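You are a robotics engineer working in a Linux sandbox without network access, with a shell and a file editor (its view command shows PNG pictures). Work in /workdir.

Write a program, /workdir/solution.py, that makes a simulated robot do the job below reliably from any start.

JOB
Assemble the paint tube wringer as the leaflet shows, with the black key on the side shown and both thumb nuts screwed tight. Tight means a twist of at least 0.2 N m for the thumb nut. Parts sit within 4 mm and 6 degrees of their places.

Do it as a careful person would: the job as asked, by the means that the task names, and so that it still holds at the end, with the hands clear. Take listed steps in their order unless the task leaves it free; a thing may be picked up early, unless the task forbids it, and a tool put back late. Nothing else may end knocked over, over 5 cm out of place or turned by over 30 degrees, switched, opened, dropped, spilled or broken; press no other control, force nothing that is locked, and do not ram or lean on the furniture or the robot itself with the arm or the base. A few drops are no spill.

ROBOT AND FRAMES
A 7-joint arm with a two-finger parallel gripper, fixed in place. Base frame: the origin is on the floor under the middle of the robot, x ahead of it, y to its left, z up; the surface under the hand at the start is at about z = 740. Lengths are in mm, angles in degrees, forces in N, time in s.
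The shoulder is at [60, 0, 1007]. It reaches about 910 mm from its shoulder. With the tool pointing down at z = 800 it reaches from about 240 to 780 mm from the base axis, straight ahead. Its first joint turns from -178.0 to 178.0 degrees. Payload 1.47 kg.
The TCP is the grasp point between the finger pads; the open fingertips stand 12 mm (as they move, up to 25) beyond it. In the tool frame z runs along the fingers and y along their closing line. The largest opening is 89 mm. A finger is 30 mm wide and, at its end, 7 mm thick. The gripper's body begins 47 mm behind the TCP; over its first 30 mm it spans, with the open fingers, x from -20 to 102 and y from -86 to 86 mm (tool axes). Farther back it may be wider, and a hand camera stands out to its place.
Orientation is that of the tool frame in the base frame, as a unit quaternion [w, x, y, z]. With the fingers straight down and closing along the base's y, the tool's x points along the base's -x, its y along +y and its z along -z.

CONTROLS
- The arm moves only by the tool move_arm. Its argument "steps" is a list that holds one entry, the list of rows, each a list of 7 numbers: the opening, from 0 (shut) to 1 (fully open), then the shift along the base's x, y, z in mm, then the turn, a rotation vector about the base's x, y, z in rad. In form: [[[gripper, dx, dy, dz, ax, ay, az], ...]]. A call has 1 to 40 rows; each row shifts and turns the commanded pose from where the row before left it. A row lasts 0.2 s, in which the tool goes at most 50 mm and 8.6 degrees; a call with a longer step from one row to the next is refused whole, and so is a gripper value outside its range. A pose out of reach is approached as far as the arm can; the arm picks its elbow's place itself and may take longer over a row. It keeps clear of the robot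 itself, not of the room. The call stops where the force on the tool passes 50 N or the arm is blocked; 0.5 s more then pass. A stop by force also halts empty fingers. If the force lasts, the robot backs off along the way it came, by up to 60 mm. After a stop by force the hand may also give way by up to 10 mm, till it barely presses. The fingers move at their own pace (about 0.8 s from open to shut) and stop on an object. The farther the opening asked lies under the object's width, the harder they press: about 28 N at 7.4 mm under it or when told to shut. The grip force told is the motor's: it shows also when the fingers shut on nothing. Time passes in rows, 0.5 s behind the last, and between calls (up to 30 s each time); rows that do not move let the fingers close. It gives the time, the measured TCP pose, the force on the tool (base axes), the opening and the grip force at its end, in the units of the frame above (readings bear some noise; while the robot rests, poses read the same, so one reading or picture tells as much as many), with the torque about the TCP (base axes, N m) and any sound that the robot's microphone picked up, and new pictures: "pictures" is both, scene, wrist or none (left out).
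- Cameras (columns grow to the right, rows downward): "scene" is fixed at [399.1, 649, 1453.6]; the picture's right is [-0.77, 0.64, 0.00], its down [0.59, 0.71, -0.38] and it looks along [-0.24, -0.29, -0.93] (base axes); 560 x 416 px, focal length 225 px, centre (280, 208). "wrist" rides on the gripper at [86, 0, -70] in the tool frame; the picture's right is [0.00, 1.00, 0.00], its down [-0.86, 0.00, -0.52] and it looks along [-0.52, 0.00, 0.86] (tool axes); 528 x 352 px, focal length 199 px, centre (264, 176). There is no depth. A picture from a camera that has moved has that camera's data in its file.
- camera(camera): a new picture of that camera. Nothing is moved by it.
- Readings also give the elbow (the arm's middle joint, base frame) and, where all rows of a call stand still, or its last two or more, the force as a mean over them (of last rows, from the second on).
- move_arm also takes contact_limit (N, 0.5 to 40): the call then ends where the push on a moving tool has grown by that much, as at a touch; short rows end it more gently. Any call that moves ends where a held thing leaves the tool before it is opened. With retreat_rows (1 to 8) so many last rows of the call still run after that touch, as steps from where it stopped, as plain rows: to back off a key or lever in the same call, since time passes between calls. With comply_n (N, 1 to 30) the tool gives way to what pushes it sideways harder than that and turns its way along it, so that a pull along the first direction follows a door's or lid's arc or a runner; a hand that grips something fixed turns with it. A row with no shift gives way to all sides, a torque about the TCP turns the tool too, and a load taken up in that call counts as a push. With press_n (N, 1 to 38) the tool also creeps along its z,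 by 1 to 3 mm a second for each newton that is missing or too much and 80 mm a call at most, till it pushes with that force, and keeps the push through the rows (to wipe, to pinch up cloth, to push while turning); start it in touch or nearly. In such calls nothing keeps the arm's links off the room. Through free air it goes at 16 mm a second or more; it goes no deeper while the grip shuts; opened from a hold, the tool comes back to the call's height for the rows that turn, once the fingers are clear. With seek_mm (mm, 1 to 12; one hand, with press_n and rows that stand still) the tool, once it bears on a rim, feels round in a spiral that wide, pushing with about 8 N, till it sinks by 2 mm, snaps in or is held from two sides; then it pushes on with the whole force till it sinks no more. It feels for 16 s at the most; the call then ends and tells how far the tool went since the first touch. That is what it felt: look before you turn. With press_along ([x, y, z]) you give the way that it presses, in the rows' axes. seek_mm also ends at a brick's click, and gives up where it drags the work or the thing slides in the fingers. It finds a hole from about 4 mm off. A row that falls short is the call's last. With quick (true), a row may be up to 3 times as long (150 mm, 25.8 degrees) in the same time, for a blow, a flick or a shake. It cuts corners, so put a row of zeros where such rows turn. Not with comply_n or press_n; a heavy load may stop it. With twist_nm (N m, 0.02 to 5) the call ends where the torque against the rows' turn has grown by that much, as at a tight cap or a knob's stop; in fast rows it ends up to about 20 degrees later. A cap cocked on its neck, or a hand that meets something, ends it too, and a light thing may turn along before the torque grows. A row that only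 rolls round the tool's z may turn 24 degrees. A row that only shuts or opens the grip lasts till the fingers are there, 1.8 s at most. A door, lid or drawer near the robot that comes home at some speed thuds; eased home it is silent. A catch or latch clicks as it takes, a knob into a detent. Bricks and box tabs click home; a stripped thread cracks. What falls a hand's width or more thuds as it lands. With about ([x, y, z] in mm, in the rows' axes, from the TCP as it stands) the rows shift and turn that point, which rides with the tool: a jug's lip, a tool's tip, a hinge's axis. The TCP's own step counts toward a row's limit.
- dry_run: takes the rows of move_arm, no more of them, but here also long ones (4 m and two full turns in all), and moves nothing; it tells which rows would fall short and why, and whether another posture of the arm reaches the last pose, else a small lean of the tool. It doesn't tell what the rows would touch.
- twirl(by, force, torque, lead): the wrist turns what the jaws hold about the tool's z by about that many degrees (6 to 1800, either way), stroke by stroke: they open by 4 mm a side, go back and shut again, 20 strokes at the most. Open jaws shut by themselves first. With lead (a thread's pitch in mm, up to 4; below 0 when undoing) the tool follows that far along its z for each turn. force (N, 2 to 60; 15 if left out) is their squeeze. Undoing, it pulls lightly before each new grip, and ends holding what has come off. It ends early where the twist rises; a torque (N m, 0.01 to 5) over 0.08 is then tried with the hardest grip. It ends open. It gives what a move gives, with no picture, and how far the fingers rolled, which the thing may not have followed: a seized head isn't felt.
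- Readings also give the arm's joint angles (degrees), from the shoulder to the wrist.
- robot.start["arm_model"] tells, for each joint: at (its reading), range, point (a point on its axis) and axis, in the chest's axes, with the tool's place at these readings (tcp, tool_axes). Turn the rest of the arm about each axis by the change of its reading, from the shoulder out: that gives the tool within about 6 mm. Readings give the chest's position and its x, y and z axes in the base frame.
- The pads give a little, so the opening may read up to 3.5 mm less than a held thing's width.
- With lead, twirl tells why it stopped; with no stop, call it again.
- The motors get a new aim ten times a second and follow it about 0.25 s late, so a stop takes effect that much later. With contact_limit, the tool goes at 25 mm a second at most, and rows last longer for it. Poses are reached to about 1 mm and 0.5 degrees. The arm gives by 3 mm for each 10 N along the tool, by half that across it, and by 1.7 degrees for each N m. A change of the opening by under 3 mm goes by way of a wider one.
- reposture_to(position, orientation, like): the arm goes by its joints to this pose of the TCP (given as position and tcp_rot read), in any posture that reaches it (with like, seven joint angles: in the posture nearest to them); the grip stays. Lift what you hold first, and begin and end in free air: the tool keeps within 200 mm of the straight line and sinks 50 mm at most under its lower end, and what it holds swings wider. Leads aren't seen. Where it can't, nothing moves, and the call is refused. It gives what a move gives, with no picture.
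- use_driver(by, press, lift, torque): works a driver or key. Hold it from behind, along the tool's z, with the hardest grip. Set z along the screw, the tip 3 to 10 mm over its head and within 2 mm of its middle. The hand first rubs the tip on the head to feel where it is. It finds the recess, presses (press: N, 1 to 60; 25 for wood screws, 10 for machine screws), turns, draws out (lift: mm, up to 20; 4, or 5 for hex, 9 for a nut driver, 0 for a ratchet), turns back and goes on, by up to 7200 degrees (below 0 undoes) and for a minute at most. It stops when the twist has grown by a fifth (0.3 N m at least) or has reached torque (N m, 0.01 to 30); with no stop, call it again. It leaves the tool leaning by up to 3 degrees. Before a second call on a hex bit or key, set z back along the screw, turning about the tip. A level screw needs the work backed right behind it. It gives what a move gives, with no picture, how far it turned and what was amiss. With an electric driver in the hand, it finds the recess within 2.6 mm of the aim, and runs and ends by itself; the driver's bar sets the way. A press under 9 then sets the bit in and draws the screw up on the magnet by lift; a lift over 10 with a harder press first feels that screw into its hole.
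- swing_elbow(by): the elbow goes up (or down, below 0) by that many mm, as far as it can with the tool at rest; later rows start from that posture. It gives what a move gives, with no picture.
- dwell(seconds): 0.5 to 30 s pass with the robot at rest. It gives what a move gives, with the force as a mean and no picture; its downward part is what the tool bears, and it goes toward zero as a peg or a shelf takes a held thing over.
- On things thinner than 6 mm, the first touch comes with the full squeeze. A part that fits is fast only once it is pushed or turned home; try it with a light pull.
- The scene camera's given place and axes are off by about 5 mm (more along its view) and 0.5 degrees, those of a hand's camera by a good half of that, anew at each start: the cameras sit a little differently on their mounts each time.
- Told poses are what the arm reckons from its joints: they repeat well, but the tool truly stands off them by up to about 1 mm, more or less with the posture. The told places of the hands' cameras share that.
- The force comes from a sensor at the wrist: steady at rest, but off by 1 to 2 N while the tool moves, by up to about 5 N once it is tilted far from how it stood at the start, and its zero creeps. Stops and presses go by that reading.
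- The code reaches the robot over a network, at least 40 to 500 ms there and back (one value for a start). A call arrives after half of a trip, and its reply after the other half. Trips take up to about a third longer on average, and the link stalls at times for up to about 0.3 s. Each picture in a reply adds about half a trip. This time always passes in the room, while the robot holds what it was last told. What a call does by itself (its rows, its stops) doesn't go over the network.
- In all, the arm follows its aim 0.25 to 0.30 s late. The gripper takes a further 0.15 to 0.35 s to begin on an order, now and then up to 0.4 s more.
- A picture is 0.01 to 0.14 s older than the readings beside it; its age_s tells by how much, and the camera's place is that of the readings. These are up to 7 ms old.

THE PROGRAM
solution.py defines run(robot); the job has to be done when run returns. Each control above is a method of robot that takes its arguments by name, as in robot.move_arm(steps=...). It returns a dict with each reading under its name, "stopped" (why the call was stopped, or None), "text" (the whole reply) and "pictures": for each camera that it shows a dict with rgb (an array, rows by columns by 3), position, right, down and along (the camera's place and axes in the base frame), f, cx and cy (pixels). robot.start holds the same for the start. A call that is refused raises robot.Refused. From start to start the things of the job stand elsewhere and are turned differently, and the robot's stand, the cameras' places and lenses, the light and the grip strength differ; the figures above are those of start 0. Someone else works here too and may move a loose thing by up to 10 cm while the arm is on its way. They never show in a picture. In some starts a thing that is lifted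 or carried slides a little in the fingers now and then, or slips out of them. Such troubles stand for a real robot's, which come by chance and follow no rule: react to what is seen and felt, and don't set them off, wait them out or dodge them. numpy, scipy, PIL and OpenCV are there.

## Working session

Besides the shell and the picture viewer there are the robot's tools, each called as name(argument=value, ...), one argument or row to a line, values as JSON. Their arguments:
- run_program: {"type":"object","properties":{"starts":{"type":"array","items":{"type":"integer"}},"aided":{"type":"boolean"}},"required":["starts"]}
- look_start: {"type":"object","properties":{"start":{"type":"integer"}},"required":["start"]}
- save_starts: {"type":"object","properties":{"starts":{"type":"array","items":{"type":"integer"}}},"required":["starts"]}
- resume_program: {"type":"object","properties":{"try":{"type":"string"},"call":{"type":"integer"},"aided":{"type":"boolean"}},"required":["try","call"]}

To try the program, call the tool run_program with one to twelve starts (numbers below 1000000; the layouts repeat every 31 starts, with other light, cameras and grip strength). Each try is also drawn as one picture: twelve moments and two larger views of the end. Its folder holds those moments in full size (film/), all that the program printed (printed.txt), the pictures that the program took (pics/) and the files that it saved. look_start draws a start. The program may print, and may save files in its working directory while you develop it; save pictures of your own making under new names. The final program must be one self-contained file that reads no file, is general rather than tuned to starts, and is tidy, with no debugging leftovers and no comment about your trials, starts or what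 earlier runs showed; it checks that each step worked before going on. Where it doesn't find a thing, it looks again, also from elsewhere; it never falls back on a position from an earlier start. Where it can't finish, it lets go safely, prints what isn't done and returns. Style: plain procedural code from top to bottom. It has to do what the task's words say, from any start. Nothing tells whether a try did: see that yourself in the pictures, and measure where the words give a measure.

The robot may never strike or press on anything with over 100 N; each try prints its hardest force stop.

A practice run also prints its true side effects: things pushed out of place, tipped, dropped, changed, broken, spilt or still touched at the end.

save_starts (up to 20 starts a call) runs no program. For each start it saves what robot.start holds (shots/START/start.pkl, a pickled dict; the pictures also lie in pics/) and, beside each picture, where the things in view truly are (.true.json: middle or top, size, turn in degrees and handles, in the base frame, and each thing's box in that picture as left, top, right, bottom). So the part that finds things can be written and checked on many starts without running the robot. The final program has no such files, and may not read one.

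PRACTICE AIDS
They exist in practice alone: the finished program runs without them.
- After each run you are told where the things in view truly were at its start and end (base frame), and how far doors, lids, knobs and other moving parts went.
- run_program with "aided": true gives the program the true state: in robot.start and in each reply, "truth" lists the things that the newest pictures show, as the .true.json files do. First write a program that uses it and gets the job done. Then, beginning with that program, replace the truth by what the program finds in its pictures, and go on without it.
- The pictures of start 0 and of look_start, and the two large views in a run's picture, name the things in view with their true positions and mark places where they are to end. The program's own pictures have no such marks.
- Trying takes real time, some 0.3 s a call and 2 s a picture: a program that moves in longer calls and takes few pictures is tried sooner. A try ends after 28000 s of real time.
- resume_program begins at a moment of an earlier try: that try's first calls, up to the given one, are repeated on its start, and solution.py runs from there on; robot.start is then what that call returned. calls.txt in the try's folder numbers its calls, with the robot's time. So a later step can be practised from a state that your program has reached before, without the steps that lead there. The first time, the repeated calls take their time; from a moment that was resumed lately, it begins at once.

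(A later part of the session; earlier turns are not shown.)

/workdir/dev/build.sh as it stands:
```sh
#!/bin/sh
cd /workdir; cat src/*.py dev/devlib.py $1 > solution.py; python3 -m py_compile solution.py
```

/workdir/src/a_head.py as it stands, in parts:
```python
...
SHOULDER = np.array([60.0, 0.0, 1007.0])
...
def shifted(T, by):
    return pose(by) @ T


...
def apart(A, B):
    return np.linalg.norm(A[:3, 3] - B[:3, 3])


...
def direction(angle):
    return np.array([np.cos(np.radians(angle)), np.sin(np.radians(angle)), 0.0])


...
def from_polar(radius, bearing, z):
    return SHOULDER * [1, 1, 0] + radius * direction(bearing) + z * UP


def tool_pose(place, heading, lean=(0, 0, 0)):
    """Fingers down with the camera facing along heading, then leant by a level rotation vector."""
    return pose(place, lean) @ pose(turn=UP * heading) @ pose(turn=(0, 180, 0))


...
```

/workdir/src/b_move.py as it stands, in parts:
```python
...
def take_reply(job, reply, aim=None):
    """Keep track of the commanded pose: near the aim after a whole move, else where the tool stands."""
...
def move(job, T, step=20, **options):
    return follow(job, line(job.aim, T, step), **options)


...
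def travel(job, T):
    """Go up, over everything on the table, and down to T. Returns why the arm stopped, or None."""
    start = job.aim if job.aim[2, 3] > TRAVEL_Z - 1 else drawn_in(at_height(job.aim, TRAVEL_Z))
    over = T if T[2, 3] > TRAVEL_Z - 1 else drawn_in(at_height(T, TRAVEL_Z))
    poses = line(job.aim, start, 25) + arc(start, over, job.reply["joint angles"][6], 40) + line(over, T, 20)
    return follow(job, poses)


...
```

```bash
cd /workdir
cat > dev/main2.py <<'EOF'
def stretch(T):
    to_flange = T[:3, 3] - 246.5 * T[:3, 2] - SHOULDER
    along = to_flange @ T[:3, 2]
    return np.hypot(along, np.sqrt(to_flange @ to_flange - along ** 2) - 76)
def run(robot):
    job = SimpleNamespace(robot=robot, grip=1.0, mount=np.eye(4), bias=np.eye(4), tool_from_camera=None, loose=[], fitted=[], held=None)
    take_reply(job, robot.start)
    for lean,b in ((0,0),(15,0),(30,0),(30,50)):
        rs=np.arange(700,900,2.0)
        Ts=[tool_pose(from_polar(r,10,925),170,-lean*direction(100+b)) for r in rs]
        Ts=[T for T in Ts if 625<stretch(T)<655]
        if not Ts: Ts=[T for T in [tool_pose(from_polar(r,10,925),170) for r in np.arange(660,760,2.0)] if 625<stretch(T)<655]
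        travel(job,shifted(Ts[0],-60*direction(10))); move(job,Ts[0])
        out=[]
        for T in Ts[::2]:
            s=move(job,T); out.append((round(stretch(T)),round(float(apart(T,job.tool)),1),round(job.reply['joint angles'][3]),s and s[:40]))
            if s or apart(T,job.tool)>3: break
        print(lean,b,out)
        move(job,shifted(Ts[0],-60*direction(10)))
EOF
sh dev/build.sh dev/main2.py
```

```text
(no output)
```

run_program(
  starts=[0],
  aided=true,
)

```text
start 0: the program ran to its end; ended at 49 s after 39 calls; force stops 0; side effects: none; picture: runs/021_start0/film.png
truly, at the start (base frame, mm): rimmed roller middle [175.0, 421.0, 767.0], turned -61.0 degrees; key roller middle [248.0, 446.0, 767.0], turned -61.0 degrees; bearing block middle [500.0, 393.0, 756.0], turned 59.0 degrees; bearing block middle [563.0, 80.0, 756.0], turned 146.0 degrees; bridge plate middle [536.0, 168.0, 752.0], turned -126.0 degrees; thumb nut middle [575.0, 369.0, 747.0], turned 88.0 degrees; thumb nut middle [408.0, 120.0, 747.0], turned -71.0 degrees; roller cradle middle [208.0, 439.0, 754.0], turned -61.0 degrees; leaflet middle [667.0, 516.0, 873.0], turned -48.0 degrees
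truly, at the end (base frame, mm): rimmed roller middle [175.0, 421.0, 767.0], turned -61.0 degrees; key roller middle [248.0, 446.0, 767.0], turned -61.0 degrees; bearing block middle [500.0, 393.0, 756.0], turned 59.0 degrees; bearing block middle [563.0, 80.0, 756.0], turned 146.0 degrees; bridge plate middle [536.0, 168.0, 752.0], turned -126.0 degrees; thumb nut middle [575.0, 369.0, 747.0], turned 88.0 degrees; thumb nut middle [408.0, 120.0, 747.0], turned -71.0 degrees; blank canvas middle [914.0, -40.0, 793.0], turned -45.0 degrees; canvas block middle [914.0, -40.0, 762.0], turned -45.0 degrees; leaflet middle [667.0, 516.0, 873.0], turned -48.0 degrees
0 0 [(645, 0.9, 34, None), (649, 0.7, 18, None), (653, 5.0, 18, None)]
15 0 [(626, 0.7, 54, None), (630, 1.0, 50, None), (634, 0.5, 47, None), (638, 0.3, 43, None), (641, 0.6, 39, None), (645, 1.0, 32, None), (649, 1.1, 24, None), (653, 4.1, 23, None)]
30 0 [(626, 0.3, 53, None), (630, 0.8, 50, None), (634, 0.7, 47, None), (638, 0.9, 44, None), (642, 0.8, 39, None), (646, 0.9, 34, None), (650, 1.0, 21, None), (654, 4.9, 21, None)]
30 50 [(626, 0.2, 53, None), (630, 0.7, 50, None), (634, 0.4, 46, None), (638, 0.3, 42, None), (642, 1.1, 39, None), (646, 0.7, 32, None), (650, 1.5, 23, None), (653, 4.7, 23, None)]
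```

```bash
cd /workdir && ls && wc -l src/*.py dev/devlib.py
```

```text
__pycache__
dev
pics
runs
shots
solution.py
src
start0
  111 src/a_head.py
  102 src/b_move.py
  121 src/c_shapes.py
  201 src/d_see.py
  278 src/e_find.py
  121 src/f_plan.py
  241 src/g_work.py
   50 dev/devlib.py
 1225 total
```

```bash
cd /workdir && cat src/a_head.py src/b_move.py src/c_shapes.py
```

```text
"""Assemble the paint tube wringer: two rollers, two bearing blocks, the bridge plate, two thumb nuts.

Everything is found with the wrist camera by fitting simple solid models to its pictures.
Lengths are in mm and angles in degrees; a pose is a 4 x 4 matrix.
"""
from types import SimpleNamespace

import cv2
import numpy as np
from scipy.spatial.transform import Rotation

TABLE = 740.0
SHOULDER = np.array([60.0, 0.0, 1007.0])
FULL_OPENING = 89.0
TRAVEL_Z = TABLE + 180
UP = np.array([0.0, 0.0, 1.0])


# ---------------------------------------------------------------- poses

def pose(place=(0, 0, 0), turn=(0, 0, 0)):
    """A pose from a place and a rotation vector."""
    T = np.eye(4)
    T[:3, :3] = cv2.Rodrigues(np.radians(np.asarray(turn, float)))[0]
    T[:3, 3] = place
    return T


def apply(T, points):
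    return np.asarray(points, float) @ T[:3, :3].T + T[:3, 3]


def inverse(T):
    return np.linalg.inv(T)


def shifted(T, by):
    return pose(by) @ T


def at_height(T, z):
    return shifted(T, UP * (z - T[2, 3]))


def backed(T, by):
    return T @ pose((0, 0, -by))


def apart(A, B):
    return np.linalg.norm(A[:3, 3] - B[:3, 3])


def turn_between(A, B):
    """The rotation vector, in base axes, that takes pose A's axes to pose B's."""
    return Rotation.from_matrix(B[:3, :3] @ A[:3, :3].T).as_rotvec(degrees=True)


def yaw_of(T):
    return np.degrees(np.arctan2(T[1, 0], T[0, 0]))


def direction(angle):
    return np.array([np.cos(np.radians(angle)), np.sin(np.radians(angle)), 0.0])


def polar(place):
    """Level distance and bearing of a place from the shoulder."""
    x, y = place[0] - SHOULDER[0], place[1] - SHOULDER[1]
    return np.hypot(x, y), np.degrees(np.arctan2(y, x))


def from_polar(radius, bearing, z):
    return SHOULDER * [1, 1, 0] + radius * direction(bearing) + z * UP


def tool_pose(place, heading, lean=(0, 0, 0)):
    """Fingers down with the camera facing along heading, then leant by a level rotation vector."""
    return pose(place, lean) @ pose(turn=UP * heading) @ pose(turn=(0, 180, 0))


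def heading_and_lean(T):
    axis = np.cross(-UP, T[:3, 2])
    size = np.linalg.norm(axis)
    lean = axis / max(size, 1e-9) * np.degrees(np.arctan2(size, -T[2, 2]))
    return yaw_of(pose(turn=-lean) @ T @ pose(turn=(0, 180, 0))), lean


def lean_of(T):
    return np.degrees(np.arccos(np.clip(-T[..., 2, 2], -1, 1)))


def wrist_spin(T):
    """About what the last joint reads with the tool at T and the elbow up."""
    return (polar(T[:3, 3])[1] - heading_and_lean(T)[0]) % 360 - 180


def in_reach(T):
    """Whether the arm gets to T without being stretched, folded up or at the last joint's stop."""
    to_flange = T[:3, 3] - 246.5 * T[:3, 2] - SHOULDER
    along = to_flange @ T[:3, 2]
    across = np.sqrt(to_flange @ to_flange - along ** 2)
    return 170 < np.hypot(along, across - 76) < 636 and abs(wrist_spin(T)) < 168


def drawn_in(T):
    """T, brought as much nearer to the shoulder as the arm needs."""
    while polar(T[:3, 3])[0] > 550 and not in_reach(T):
        T = shifted(T, -4 * direction(polar(T[:3, 3])[1]))
    return T


# ---------------------------------------------------------------- moving the arm

def told_pose(reply):
    w, x, y, z = reply["tcp_rot"]
    return pose(reply["position"], Rotation.from_quat([x, y, z, w]).as_rotvec(degrees=True))


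def take_reply(job, reply, aim=None):
    """Keep track of the commanded pose: near the aim after a whole move, else where the tool stands."""
    job.reply = reply
    job.tool = told_pose(reply) @ job.bias
    if aim is None or reply["stopped"] or np.linalg.norm(job.tool[:3, 3] - aim[:3, 3]) > 3:
        job.aim = job.tool.copy()
    else:
        job.aim = pose(turn=0.25 * turn_between(aim, job.tool)) @ aim
        job.aim[:3, 3] = 0.75 * aim[:3, 3] + 0.25 * job.tool[:3, 3]


def follow(job, poses, **options):
    """Go through the poses, a row for each. Returns why the arm stopped, or None."""
    for first in range(0, len(poses), 40):
        rows, last = [], job.aim
        for T in poses[first:first + 40]:
            turn = np.radians(turn_between(last, T))
            rows.append([job.grip, *(T[:3, 3] - last[:3, 3]).tolist(), *turn.tolist()])
            last = T
        take_reply(job, job.robot.move_arm(steps=[rows], **options), last)
        if job.reply["stopped"]:
            return job.reply["stopped"]
    return None


def line(A, B, step):
    """Poses along the straight way from A to B, at most step mm apart."""
    shift, turn = B[:3, 3] - A[:3, 3], turn_between(A, B)
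    count = int(max(np.linalg.norm(shift) / step, np.linalg.norm(turn) / 6)) + 1
    poses = []
    for part in np.arange(1, count + 1) / count:
        T = pose(turn=part * turn) @ A
        T[:3, 3] = A[:3, 3] + part * shift
        poses.append(T)
    return poses


def arc(A, B, spin, step):
    """Poses from A to B round the shoulder, turning the way that keeps the last joint off its stops."""
    ends = []
    for T in (A, B):
        ends.append(np.r_[polar(T[:3, 3]), T[2, 3], wrist_spin(T), heading_and_lean(T)[1]])
    ends[0][3] += 360 * np.round((spin - ends[0][3]) / 360)
    change = ends[1] - ends[0]
    length = np.linalg.norm([change[0], np.radians(change[1]) * max(ends[0][0], ends[1][0]), change[2]])
    turn = abs(change[1] - change[3]) + np.linalg.norm(change[4:])
    count = int(max(length / step, turn / 7.5)) + 1
    poses = []
    for part in np.arange(1, count + 1) / count:
        radius, bearing, z, spin, *lean = ends[0] + part * change
        poses.append(tool_pose(from_polar(radius, bearing, z), bearing - spin - 180, lean))
    return poses


def move(job, T, step=20, **options):
    return follow(job, line(job.aim, T, step), **options)


def rise(job):
    return move(job, drawn_in(at_height(job.aim, TRAVEL_Z))) if job.aim[2, 3] < TRAVEL_Z - 1 else None


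def travel(job, T):
    """Go up, over everything on the table, and down to T. Returns why the arm stopped, or None."""
    start = job.aim if job.aim[2, 3] > TRAVEL_Z - 1 else drawn_in(at_height(job.aim, TRAVEL_Z))
    over = T if T[2, 3] > TRAVEL_Z - 1 else drawn_in(at_height(T, TRAVEL_Z))
    poses = line(job.aim, start, 25) + arc(start, over, job.reply["joint angles"][6], 40) + line(over, T, 20)
    return follow(job, poses)


def settle(job, T):
    """Go to T and take out what the arm stays short of it."""
    stop = move(job, T, 8)
    for _ in range(3):
        miss = T[:3, 3] - job.tool[:3, 3]
        if stop or np.hypot(*miss[:2]) < 0.25:
            break
        stop = follow(job, [shifted(job.aim, miss)])
    return stop


def roll(job, by, **options):
    """Set the fingers, then turn the tool about its own axis; above 0 is clockwise, seen from behind."""
    count = int(abs(by) / 23) + 1
    turn = np.radians(job.aim[:3, 2] * by / count).tolist()
    rows = [[job.grip, 0, 0, 0, 0, 0, 0]] + [[job.grip, 0, 0, 0, *turn]] * count
    take_reply(job, job.robot.move_arm(steps=[rows], **options), job.aim @ pose(turn=UP * by))
    return job.reply["stopped"]


def set_opening(job, width):
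    job.grip = float(np.clip(width / FULL_OPENING, 0, 1))
    follow(job, [job.aim])


# ---------------------------------------------------------------- shapes
# A shape is a list of solids. A solid fills the box from lo to hi, or is the cylinder along one
# axis inside that box. A hole is only a rim to be seen. Plain solids lack the thing's colour;
# vague ones only take up room and have no edges to be matched.

def box(xs, ys, zs, plain=False, vague=False):
    lo, hi = np.sort(np.array([xs, ys, zs], float), axis=1).T
    return SimpleNamespace(lo=lo, hi=hi, axis=None, hole=False, plain=plain, vague=vague)


def upright(x, y, radius, zs, plain=False, hole=False):
    solid = box((x - radius, x + radius), (y - radius, y + radius), zs, plain)
    solid.axis, solid.hole = 2, hole
    return solid


def shaft(xs, radius):
    solid = box(xs, (-radius, radius), (-radius, radius))
    solid.axis = 0
    return solid


def both(size):
    return -size, size


# The frame's x runs along the rollers toward the key's side; its white table lies toward -y.
POST_TOP, STUD_TOP = 100.0, 120.7
STUDS = [(50.0, -17.0), (-50.0, 17.0)]
FRAME = [box(both(80), (-74.7, 40.2), (0, 5.8)), box(both(39.7), (-69.6, -20.2), (5.8, 40), plain=True)]
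for side in (1, -1):
    FRAME += [box((side * 44.6, side * 55.5), ys, (5.8, top))
              for ys, top in (((-27.4, -6.2), POST_TOP), ((-6.2, 6.2), 28.8), ((6.2, 27.4), POST_TOP))]
FRAME += [upright(x, y, 2.4, (POST_TOP, STUD_TOP), plain=True) for x, y in STUDS]

CRADLE = [box(both(64), both(65), (0, 4))] + [box((s * 45, s * 55), both(65), (4, 22)) for s in (1, -1)]
RIMMED_ROLLER = [shaft(both(62), 4.8), shaft(both(40.4), 12.8), shaft((40.4, 43), 15.3), shaft((-43, -40.4), 15.3)]
KEY = box((71, 88), both(22), both(2.2), plain=True)
KEY_ROLLER = [shaft((-62, 61), 4.8), shaft(both(38), 12.8), KEY, box((61, 73), both(22.5), both(2.7), True, True)]
BLOCK = [box(both(7.25), both(4.8), both(16.5))] + [box((s * 7.25, s * 10.25), both(10.8), both(16.5)) for s in (1, -1)]
PLATE = [box(both(62), both(28), (0, 5.8)), box(both(21.5), both(5.7), (5.8, 24))]
PLATE += [upright(x, y, 3.8, (0, 5.8), hole=True) for x, y in STUDS]
NUT = [upright(0, 0, 12.4, (-2.9, 7)), upright(0, 0, 7.8, (-7, -2.9)), upright(0, 0, 3.15, both(7), hole=True)]


def tip_reach(opening):
    """How far the fingertips stand beyond the TCP."""
    return np.interp(opening, [0, 12, 27, 40, 62, 89], [24.3, 25.1, 25.1, 24.1, 20.8, 12.3])


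def hand_shape(opening):
    """The fingers (first four solids), their links, the gripper's body and its camera."""
    tip, half = tip_reach(opening), opening / 2
    shape = []
    for thick, wide, zs in ((7, 15, (tip - 10, tip)), (12.5, 15, (tip - 41, tip - 10)),
                            (24, 14, (tip - 55, tip - 41)), (min(50, 86 - half), 12, (-85, tip - 55))):
        shape += [box(both(wide), (s * half, s * (half + thick)), zs) for s in (1, -1)]
    return shape + [box(both(23), both(52), (-80, -47)), box(both(37), both(52), (-250, -80)),
                    box((-56, -37), both(20), (-124, -83)), box((70, 105), both(16), (-100, -64)),
                    box((37, 80), both(6), (-125, -90))]


def corners(solid):
    """Points whose hull is the solid."""
    if solid.axis is None:
        unit = np.array(list(np.ndindex(2, 2, 2)), float)
    else:
        angle = np.tile(np.linspace(0, 2 * np.pi, 16, endpoint=False), 2)
        unit = np.c_[np.repeat([0, 1], 16), 0.5 + 0.5 * np.cos(angle), 0.5 + 0.5 * np.sin(angle)]
        unit = np.roll(unit, solid.axis, axis=1)
    return solid.lo + unit * (solid.hi - solid.lo)


def outline(shape, eye, step):
    """Points on a shape's edges and contours as seen from eye, with the edges' directions."""
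    points, tangents = [], []
    for solid in (solid for solid in shape if not solid.vague):
        size, middle = solid.hi - solid.lo, (solid.hi + solid.lo) / 2
        for a in range(3) if solid.axis is None else [solid.axis]:
            e0, e1, e2 = np.roll(np.eye(3), -a, axis=0)
            if solid.axis is None:
                offsets = [(s * e1 + t * e2) * size / 2 for s in (1, -1) for t in (1, -1)]
            else:
                radius, seen = size @ e1 / 2, eye - middle
                angle = np.linspace(0, 2 * np.pi, max(16, int(8 * radius / step)), endpoint=False)[:, None]
                for end in [np.sign(seen[a])] if solid.hole else [1, -1]:
                    points.append(middle + end * e0 * size / 2 + radius * (np.cos(angle) * e1 + np.sin(angle) * e2))
                    tangents.append(np.cos(angle) * e2 - np.sin(angle) * e1)
                distance, offsets = np.hypot(seen @ e1, seen @ e2), []
                if not solid.hole and distance > radius:
                    angles = np.arctan2(seen @ e2, seen @ e1) + np.arccos(radius / distance) * np.array([1, -1])
                    offsets = [radius * (np.cos(t) * e1 + np.sin(t) * e2) for t in angles]
            count = int(max(size[a] - 2, 0) / step) + 1
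            along = ((np.arange(count) + 0.5) / count - 0.5)[:, None] * max(size[a] - 2, 0) * e0
            for offset in offsets:
                points.append(middle + offset + along)
                tangents.append(np.tile(e0, (count, 1)))
    return np.vstack(points), np.vstack(tangents)


def screened(shape, eye, points, grow):
    """Which points the shape, grown by so much all round, hides from eye (all in the shape's axes)."""
    rays = points - eye
    rays[np.abs(rays) < 1e-9] = 1e-9
    hidden = np.zeros(len(points), bool)
    for solid in shape:
        if solid.hole:
            continue
        near, far = np.sort([(solid.lo - grow - eye) / rays, (solid.hi + grow - eye) / rays], axis=0)
        enter, leave = near.max(axis=1), far.min(axis=1)
        if solid.axis is not None:
            across = [a for a in range(3) if a != solid.axis]
            start, way = (eye - (solid.lo + solid.hi) / 2)[across], rays[:, across]
            radius = (solid.hi - solid.lo)[across[0]] / 2 + grow
            a, b = (way ** 2).sum(axis=1), way @ start
            root = np.sqrt(np.maximum(b * b - a * (start @ start - radius ** 2), 0))
            enter, leave = np.maximum(enter, (-b - root) / a), np.minimum(leave, (root - b) / a)
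        hidden |= (enter < leave) & (enter < 1) & (enter > 0)
    return hidden
```

```bash
cd /workdir && cat src/d_see.py
```

```text
# ---------------------------------------------------------------- pictures

def colour_maps(rgb):
    """Where the picture is red paint, brass, wood, fluted metal or black, judged against its greys."""
    soft = cv2.GaussianBlur(rgb, (0, 0), 0.7)
    top = soft.max(axis=2)
    greys = soft[(soft.min(axis=2) > 0.72 * top) & (top > 50) & (top < 250)]
    grey = np.median(greys, axis=0) if len(greys) > 500 else np.full(3, 128.0)
    balanced = (soft * grey.mean() / grey).astype(np.float32)
    hue, _, value = cv2.split(cv2.cvtColor(balanced, cv2.COLOR_RGB2HSV))
    hue = (hue + 180) % 360 - 180
    tint = (value - balanced.min(axis=2)) / (value + 15)
    light = rgb.mean(axis=2)
    ripple = np.abs(light - cv2.GaussianBlur(light, (0, 0), 1.5)) * (cv2.dilate(tint, np.ones((3, 3))) < 0.25)
    return {"red": (np.abs(hue) < 17) & (tint > 0.17),
            "brass": (hue > 34) & (hue < 66) & (tint > 0.2),
            "wood": (hue > 15) & (hue < 40) & (tint > 0.25),
            "metal": (cv2.GaussianBlur(ripple, (0, 0), 2) > 0.03 * grey.mean()) & (tint < 0.25),
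            "black": (value < 0.7 * grey.mean()) & (tint < 0.25)}


def make_view(picture, tool, opening):
    told = pose(picture["position"])
    told[:3, :3] = Rotation.from_matrix(np.c_[picture["right"], picture["down"], picture["along"]]).as_matrix()
    rgb = picture["rgb"].astype(np.float32)
    return SimpleNamespace(rgb=rgb, maps=colour_maps(rgb), told=told, camera=told, f=picture["f"],
                           centre=np.array([picture["cx"], picture["cy"]]) - 0.5,
                           tool=tool, hand=hand_shape(opening)[:9])


def look(job):
    """A fresh picture from the wrist camera at rest. The tool's pose is then reckoned from the camera's."""
    follow(job, [job.aim], pictures="wrist")
    view = make_view(job.reply["pictures"]["wrist"], job.tool, job.reply["opening"])
    view.camera = view.told @ job.mount
    if job.tool_from_camera is not None:
        view.tool = view.told @ job.tool_from_camera
        change = inverse(job.tool) @ view.tool
        job.bias, job.aim, job.tool = job.bias @ change, job.aim @ change, view.tool
    job.view = view
    note(job)  # DEV
    return view


def project(view, points):
    local = apply(inverse(view.camera), points)
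    return view.centre + view.f * local[..., :2] / np.maximum(local[..., 2:], 1.0)


def on_level(view, pixel, z):
    """The point at height z that shows at this pixel."""
    ray = view.camera[:3, :3] @ np.r_[(np.asarray(pixel) - view.centre) / view.f, 1]
    return view.camera[:3, 3] + ray * (z - view.camera[2, 3]) / min(ray[2], -0.05)


def paint(view, shape, T, plain=1):
    """The shape's silhouette: 1 for its coloured solids, plain for the others."""
    mask = np.zeros(view.rgb.shape[:2], np.uint8)
    solids = [(apply(T, corners(solid)), solid.plain) for solid in shape if not solid.hole]
    for points, is_plain in sorted(solids, key=lambda entry: entry[0][:, 2].max()):
        hull = cv2.convexHull(np.clip(project(view, points) * 16, -60000, 60000).astype(np.int32))
        cv2.fillConvexPoly(mask, hull, plain if is_plain else 1, shift=4)
    return mask


def in_sight(view, points, screens):
    """Which points are inside the picture and behind neither the hand nor one of the screens."""
    pixels = project(view, points)
    seen = ((pixels > 4) & (pixels < np.array(view.rgb.shape[1::-1]) - 5)).all(axis=1)
    for shape, T, grow in [(view.hand, view.tool, 1.5)] + [(thing.shape, thing.pose, 0.5) for thing in screens]:
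        back = inverse(T)
        seen &= ~screened(shape, apply(back, view.camera[:3, 3]), apply(back, points), grow)
    return seen


def match_edges(view, shape, T, span, screens):
    """Look across each visible model edge, up to span pixels, for an edge in the picture."""
    eye = apply(inverse(T), view.camera[:3, 3])
    local, tangents = outline(shape, eye, 2.5 * np.linalg.norm(eye) / view.f)
    points = apply(T, local)
    pixels = project(view, points)
    along = project(view, apply(T, local + 0.1 * tangents)) - pixels
    length = np.linalg.norm(along, axis=1)
    keep = ~screened(shape, eye, local, -0.15) & in_sight(view, points, screens)
    keep &= length > 0.025 * view.f / np.linalg.norm(eye)
    points, pixels, along = points[keep], pixels[keep], along[keep] / length[keep, None]
    normals = along[:, ::-1] * [-1, 1]
    if not keep.any():
        return points, normals, np.zeros(0), np.zeros(0)
    steps = np.arange(-span - 1, span + 1.01, 0.5)
    profile = 0
    for aside in (-1, 0, 1):
        at = (pixels[:, None] + steps[:, None] * normals[:, None] + aside * along[:, None]).astype(np.float32)
        profile = profile + cv2.remap(view.rgb, at, None, cv2.INTER_CUBIC, borderMode=cv2.BORDER_REPLICATE) / 3
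    slope = np.linalg.norm(profile[:, 2:] - profile[:, :-2], axis=2)
    before, here, after, steps = slope[:, :-2], slope[:, 1:-1], slope[:, 2:], steps[2:-2]
    merit = here * (here >= after) * (here > before) * np.exp(-(steps / span) ** 2)
    best = np.arange(len(points)), merit.argmax(axis=1)
    bend = np.minimum(before[best] - 2 * here[best] + after[best], -1e-6)
    offsets = steps[best[1]] + np.clip(0.25 * (before[best] - after[best]) / bend, -0.5, 0.5)
    weights = np.minimum(here[best] / 40, 1) * (here[best] > 8) * (merit[best] > 0)
    return points, normals, offsets, weights


def fit(views, shape, T, play, spans=(4, 3, 2, 1.5, 1.5), screens=(), axes=np.eye(4), mount_play=None):
    """Move a shape till its edges lie on those in the views. Returns its pose and the share of edges that do.

    play gives how far off T may be: three shifts and three turns, along the given axes. With
    mount_play the camera's place on its mount is adjusted too, in the views themselves.
    """
    spread = np.maximum(np.r_[play, np.zeros(6) if mount_play is None else mount_play], 1e-4)
    total, basis, share = np.zeros(12), axes[:3, :3], 0.0
    for span in spans:
        slopes, offsets, weights = [], [], []
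        for view in views:
            points, normals, offset, weight = match_edges(view, shape, T, span, screens)
            local = apply(inverse(view.camera), points)
            pull = np.c_[normals, -(normals * local[:, :2]).sum(axis=1) / local[:, 2]] * view.f / local[:, 2:]
            in_base = pull @ view.camera[:3, :3].T
            slopes.append(np.c_[in_base @ basis, np.radians(np.cross(points - T[:3, 3], in_base) @ basis),
                                -pull, -np.radians(np.cross(local, pull))])
            offsets.append(offset)
            weights.append(weight)
        slopes, offsets, weights = np.vstack(slopes), np.concatenate(offsets), np.concatenate(weights)
        if len(offsets) < 15:
            return T, 0.0
        change = np.zeros(12)
        for _ in range(6):
            trust = weights / (1 + ((offsets - slopes @ change) / max(0.5, span / 4)) ** 2)
            normal = slopes.T @ (slopes * trust[:, None]) + np.diag(4 / spread ** 2)
            change = np.linalg.solve(normal, slopes.T @ (trust * offsets) - 4 * total / spread ** 2)
        total += change
        share = np.mean((np.abs(offsets - slopes @ change) < 0.8) & (weights > 0))
        place = T[:3, 3] + basis @ change[:3]
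        T = pose(turn=basis @ change[3:6]) @ T
        T[:3, 3] = place
        if mount_play is not None:
            for view in views:
                view.camera = view.camera @ pose(change[6:9], change[9:])
    return T, share


def unseen(view, screens):
    """The pixels taken up by the hand and the screens."""
    mask = paint(view, view.hand, view.tool)
    for thing in screens:
        mask |= paint(view, thing.shape, thing.pose)
    return cv2.dilate(mask, np.ones((5, 5))) > 0


def overlap(view, shape, T, colour, blind, slide=0):
    """How well the silhouette covers the colour and nothing else, sliding it by up to so many pixels.

    Returns the best score, 0 to 1, and the pose that goes with it.
    """
    mask = paint(view, shape, T, plain=0)
    if mask.sum() < 40:
        return 0.0, T
    around = cv2.dilate(mask, np.ones((9, 9)))
    left, top, width, height = cv2.boundingRect(around)
    inside, around = (m[top:top + height, left:left + width].astype(np.float32) for m in (mask, around))
    window = np.s_[top:top + height + 2 * slide, left:left + width + 2 * slide]
    known, coloured = (np.pad(m, slide)[window].astype(np.float32) for m in (~blind, view.maps[colour] & ~blind))
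    hits = cv2.matchTemplate(coloured, inside, cv2.TM_CCORR)
    area = np.maximum(cv2.matchTemplate(known, inside, cv2.TM_CCORR), 0.75 * inside.sum())
    scores = hits / (area + cv2.matchTemplate(coloured, around, cv2.TM_CCORR) - hits)
    _, score, _, where = cv2.minMaxLoc(scores)
    moved = on_level(view, project(view, T[:3, 3]) + where - slide, T[2, 3])
    return score, shifted(T, moved - T[:3, 3])


def patches(view, colour, blind, least, most):
    """The middles, just above the table, of the patches of a colour with an area in this range (mm2)."""
    mask = cv2.morphologyEx((view.maps[colour] & ~blind).astype(np.uint8), cv2.MORPH_OPEN, np.ones((3, 3)))
    mask = cv2.morphologyEx(mask, cv2.MORPH_CLOSE, np.ones((3, 3)))
    _, _, stats, middles = cv2.connectedComponentsWithStats(mask)
    places = []
    for pixels, middle in zip(stats[1:, cv2.CC_STAT_AREA], middles[1:]):
        place = on_level(view, middle, TABLE + 15)
        distance = np.linalg.norm(place - view.camera[:3, 3])
        depth = apply(inverse(view.camera), place)[2]
        if least < pixels * depth ** 3 / distance / view.f ** 2 < most and distance < 2 * (view.camera[2, 3] - TABLE):
            places.append(place)
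    return places


def search(view, kind, rest, symmetry, place, blind):
    """The best score and pose of a kind of thing that rests near a place in the given way."""
    def lying(at, yaw):
        return pose((at[0], at[1], TABLE), UP * yaw) @ rest

    slide = int(0.35 * kind.size * view.f / apply(inverse(view.camera), place)[2]) + 3
    score, yaw = 0.0, 0
    for angles in (range(0, symmetry, 12), (0, -4, 4), (0, -2, 2)):
        tries = [(*overlap(view, kind.shape, lying(place, yaw + turn), kind.colour, blind, slide), yaw + turn)
                 for turn in angles if turn == 0 or symmetry > 1]
        score, T, yaw = max(tries, key=lambda entry: entry[0])
        place, slide = T[:3, 3], slide // 2 + 1
    return score, lying(place, yaw)
```

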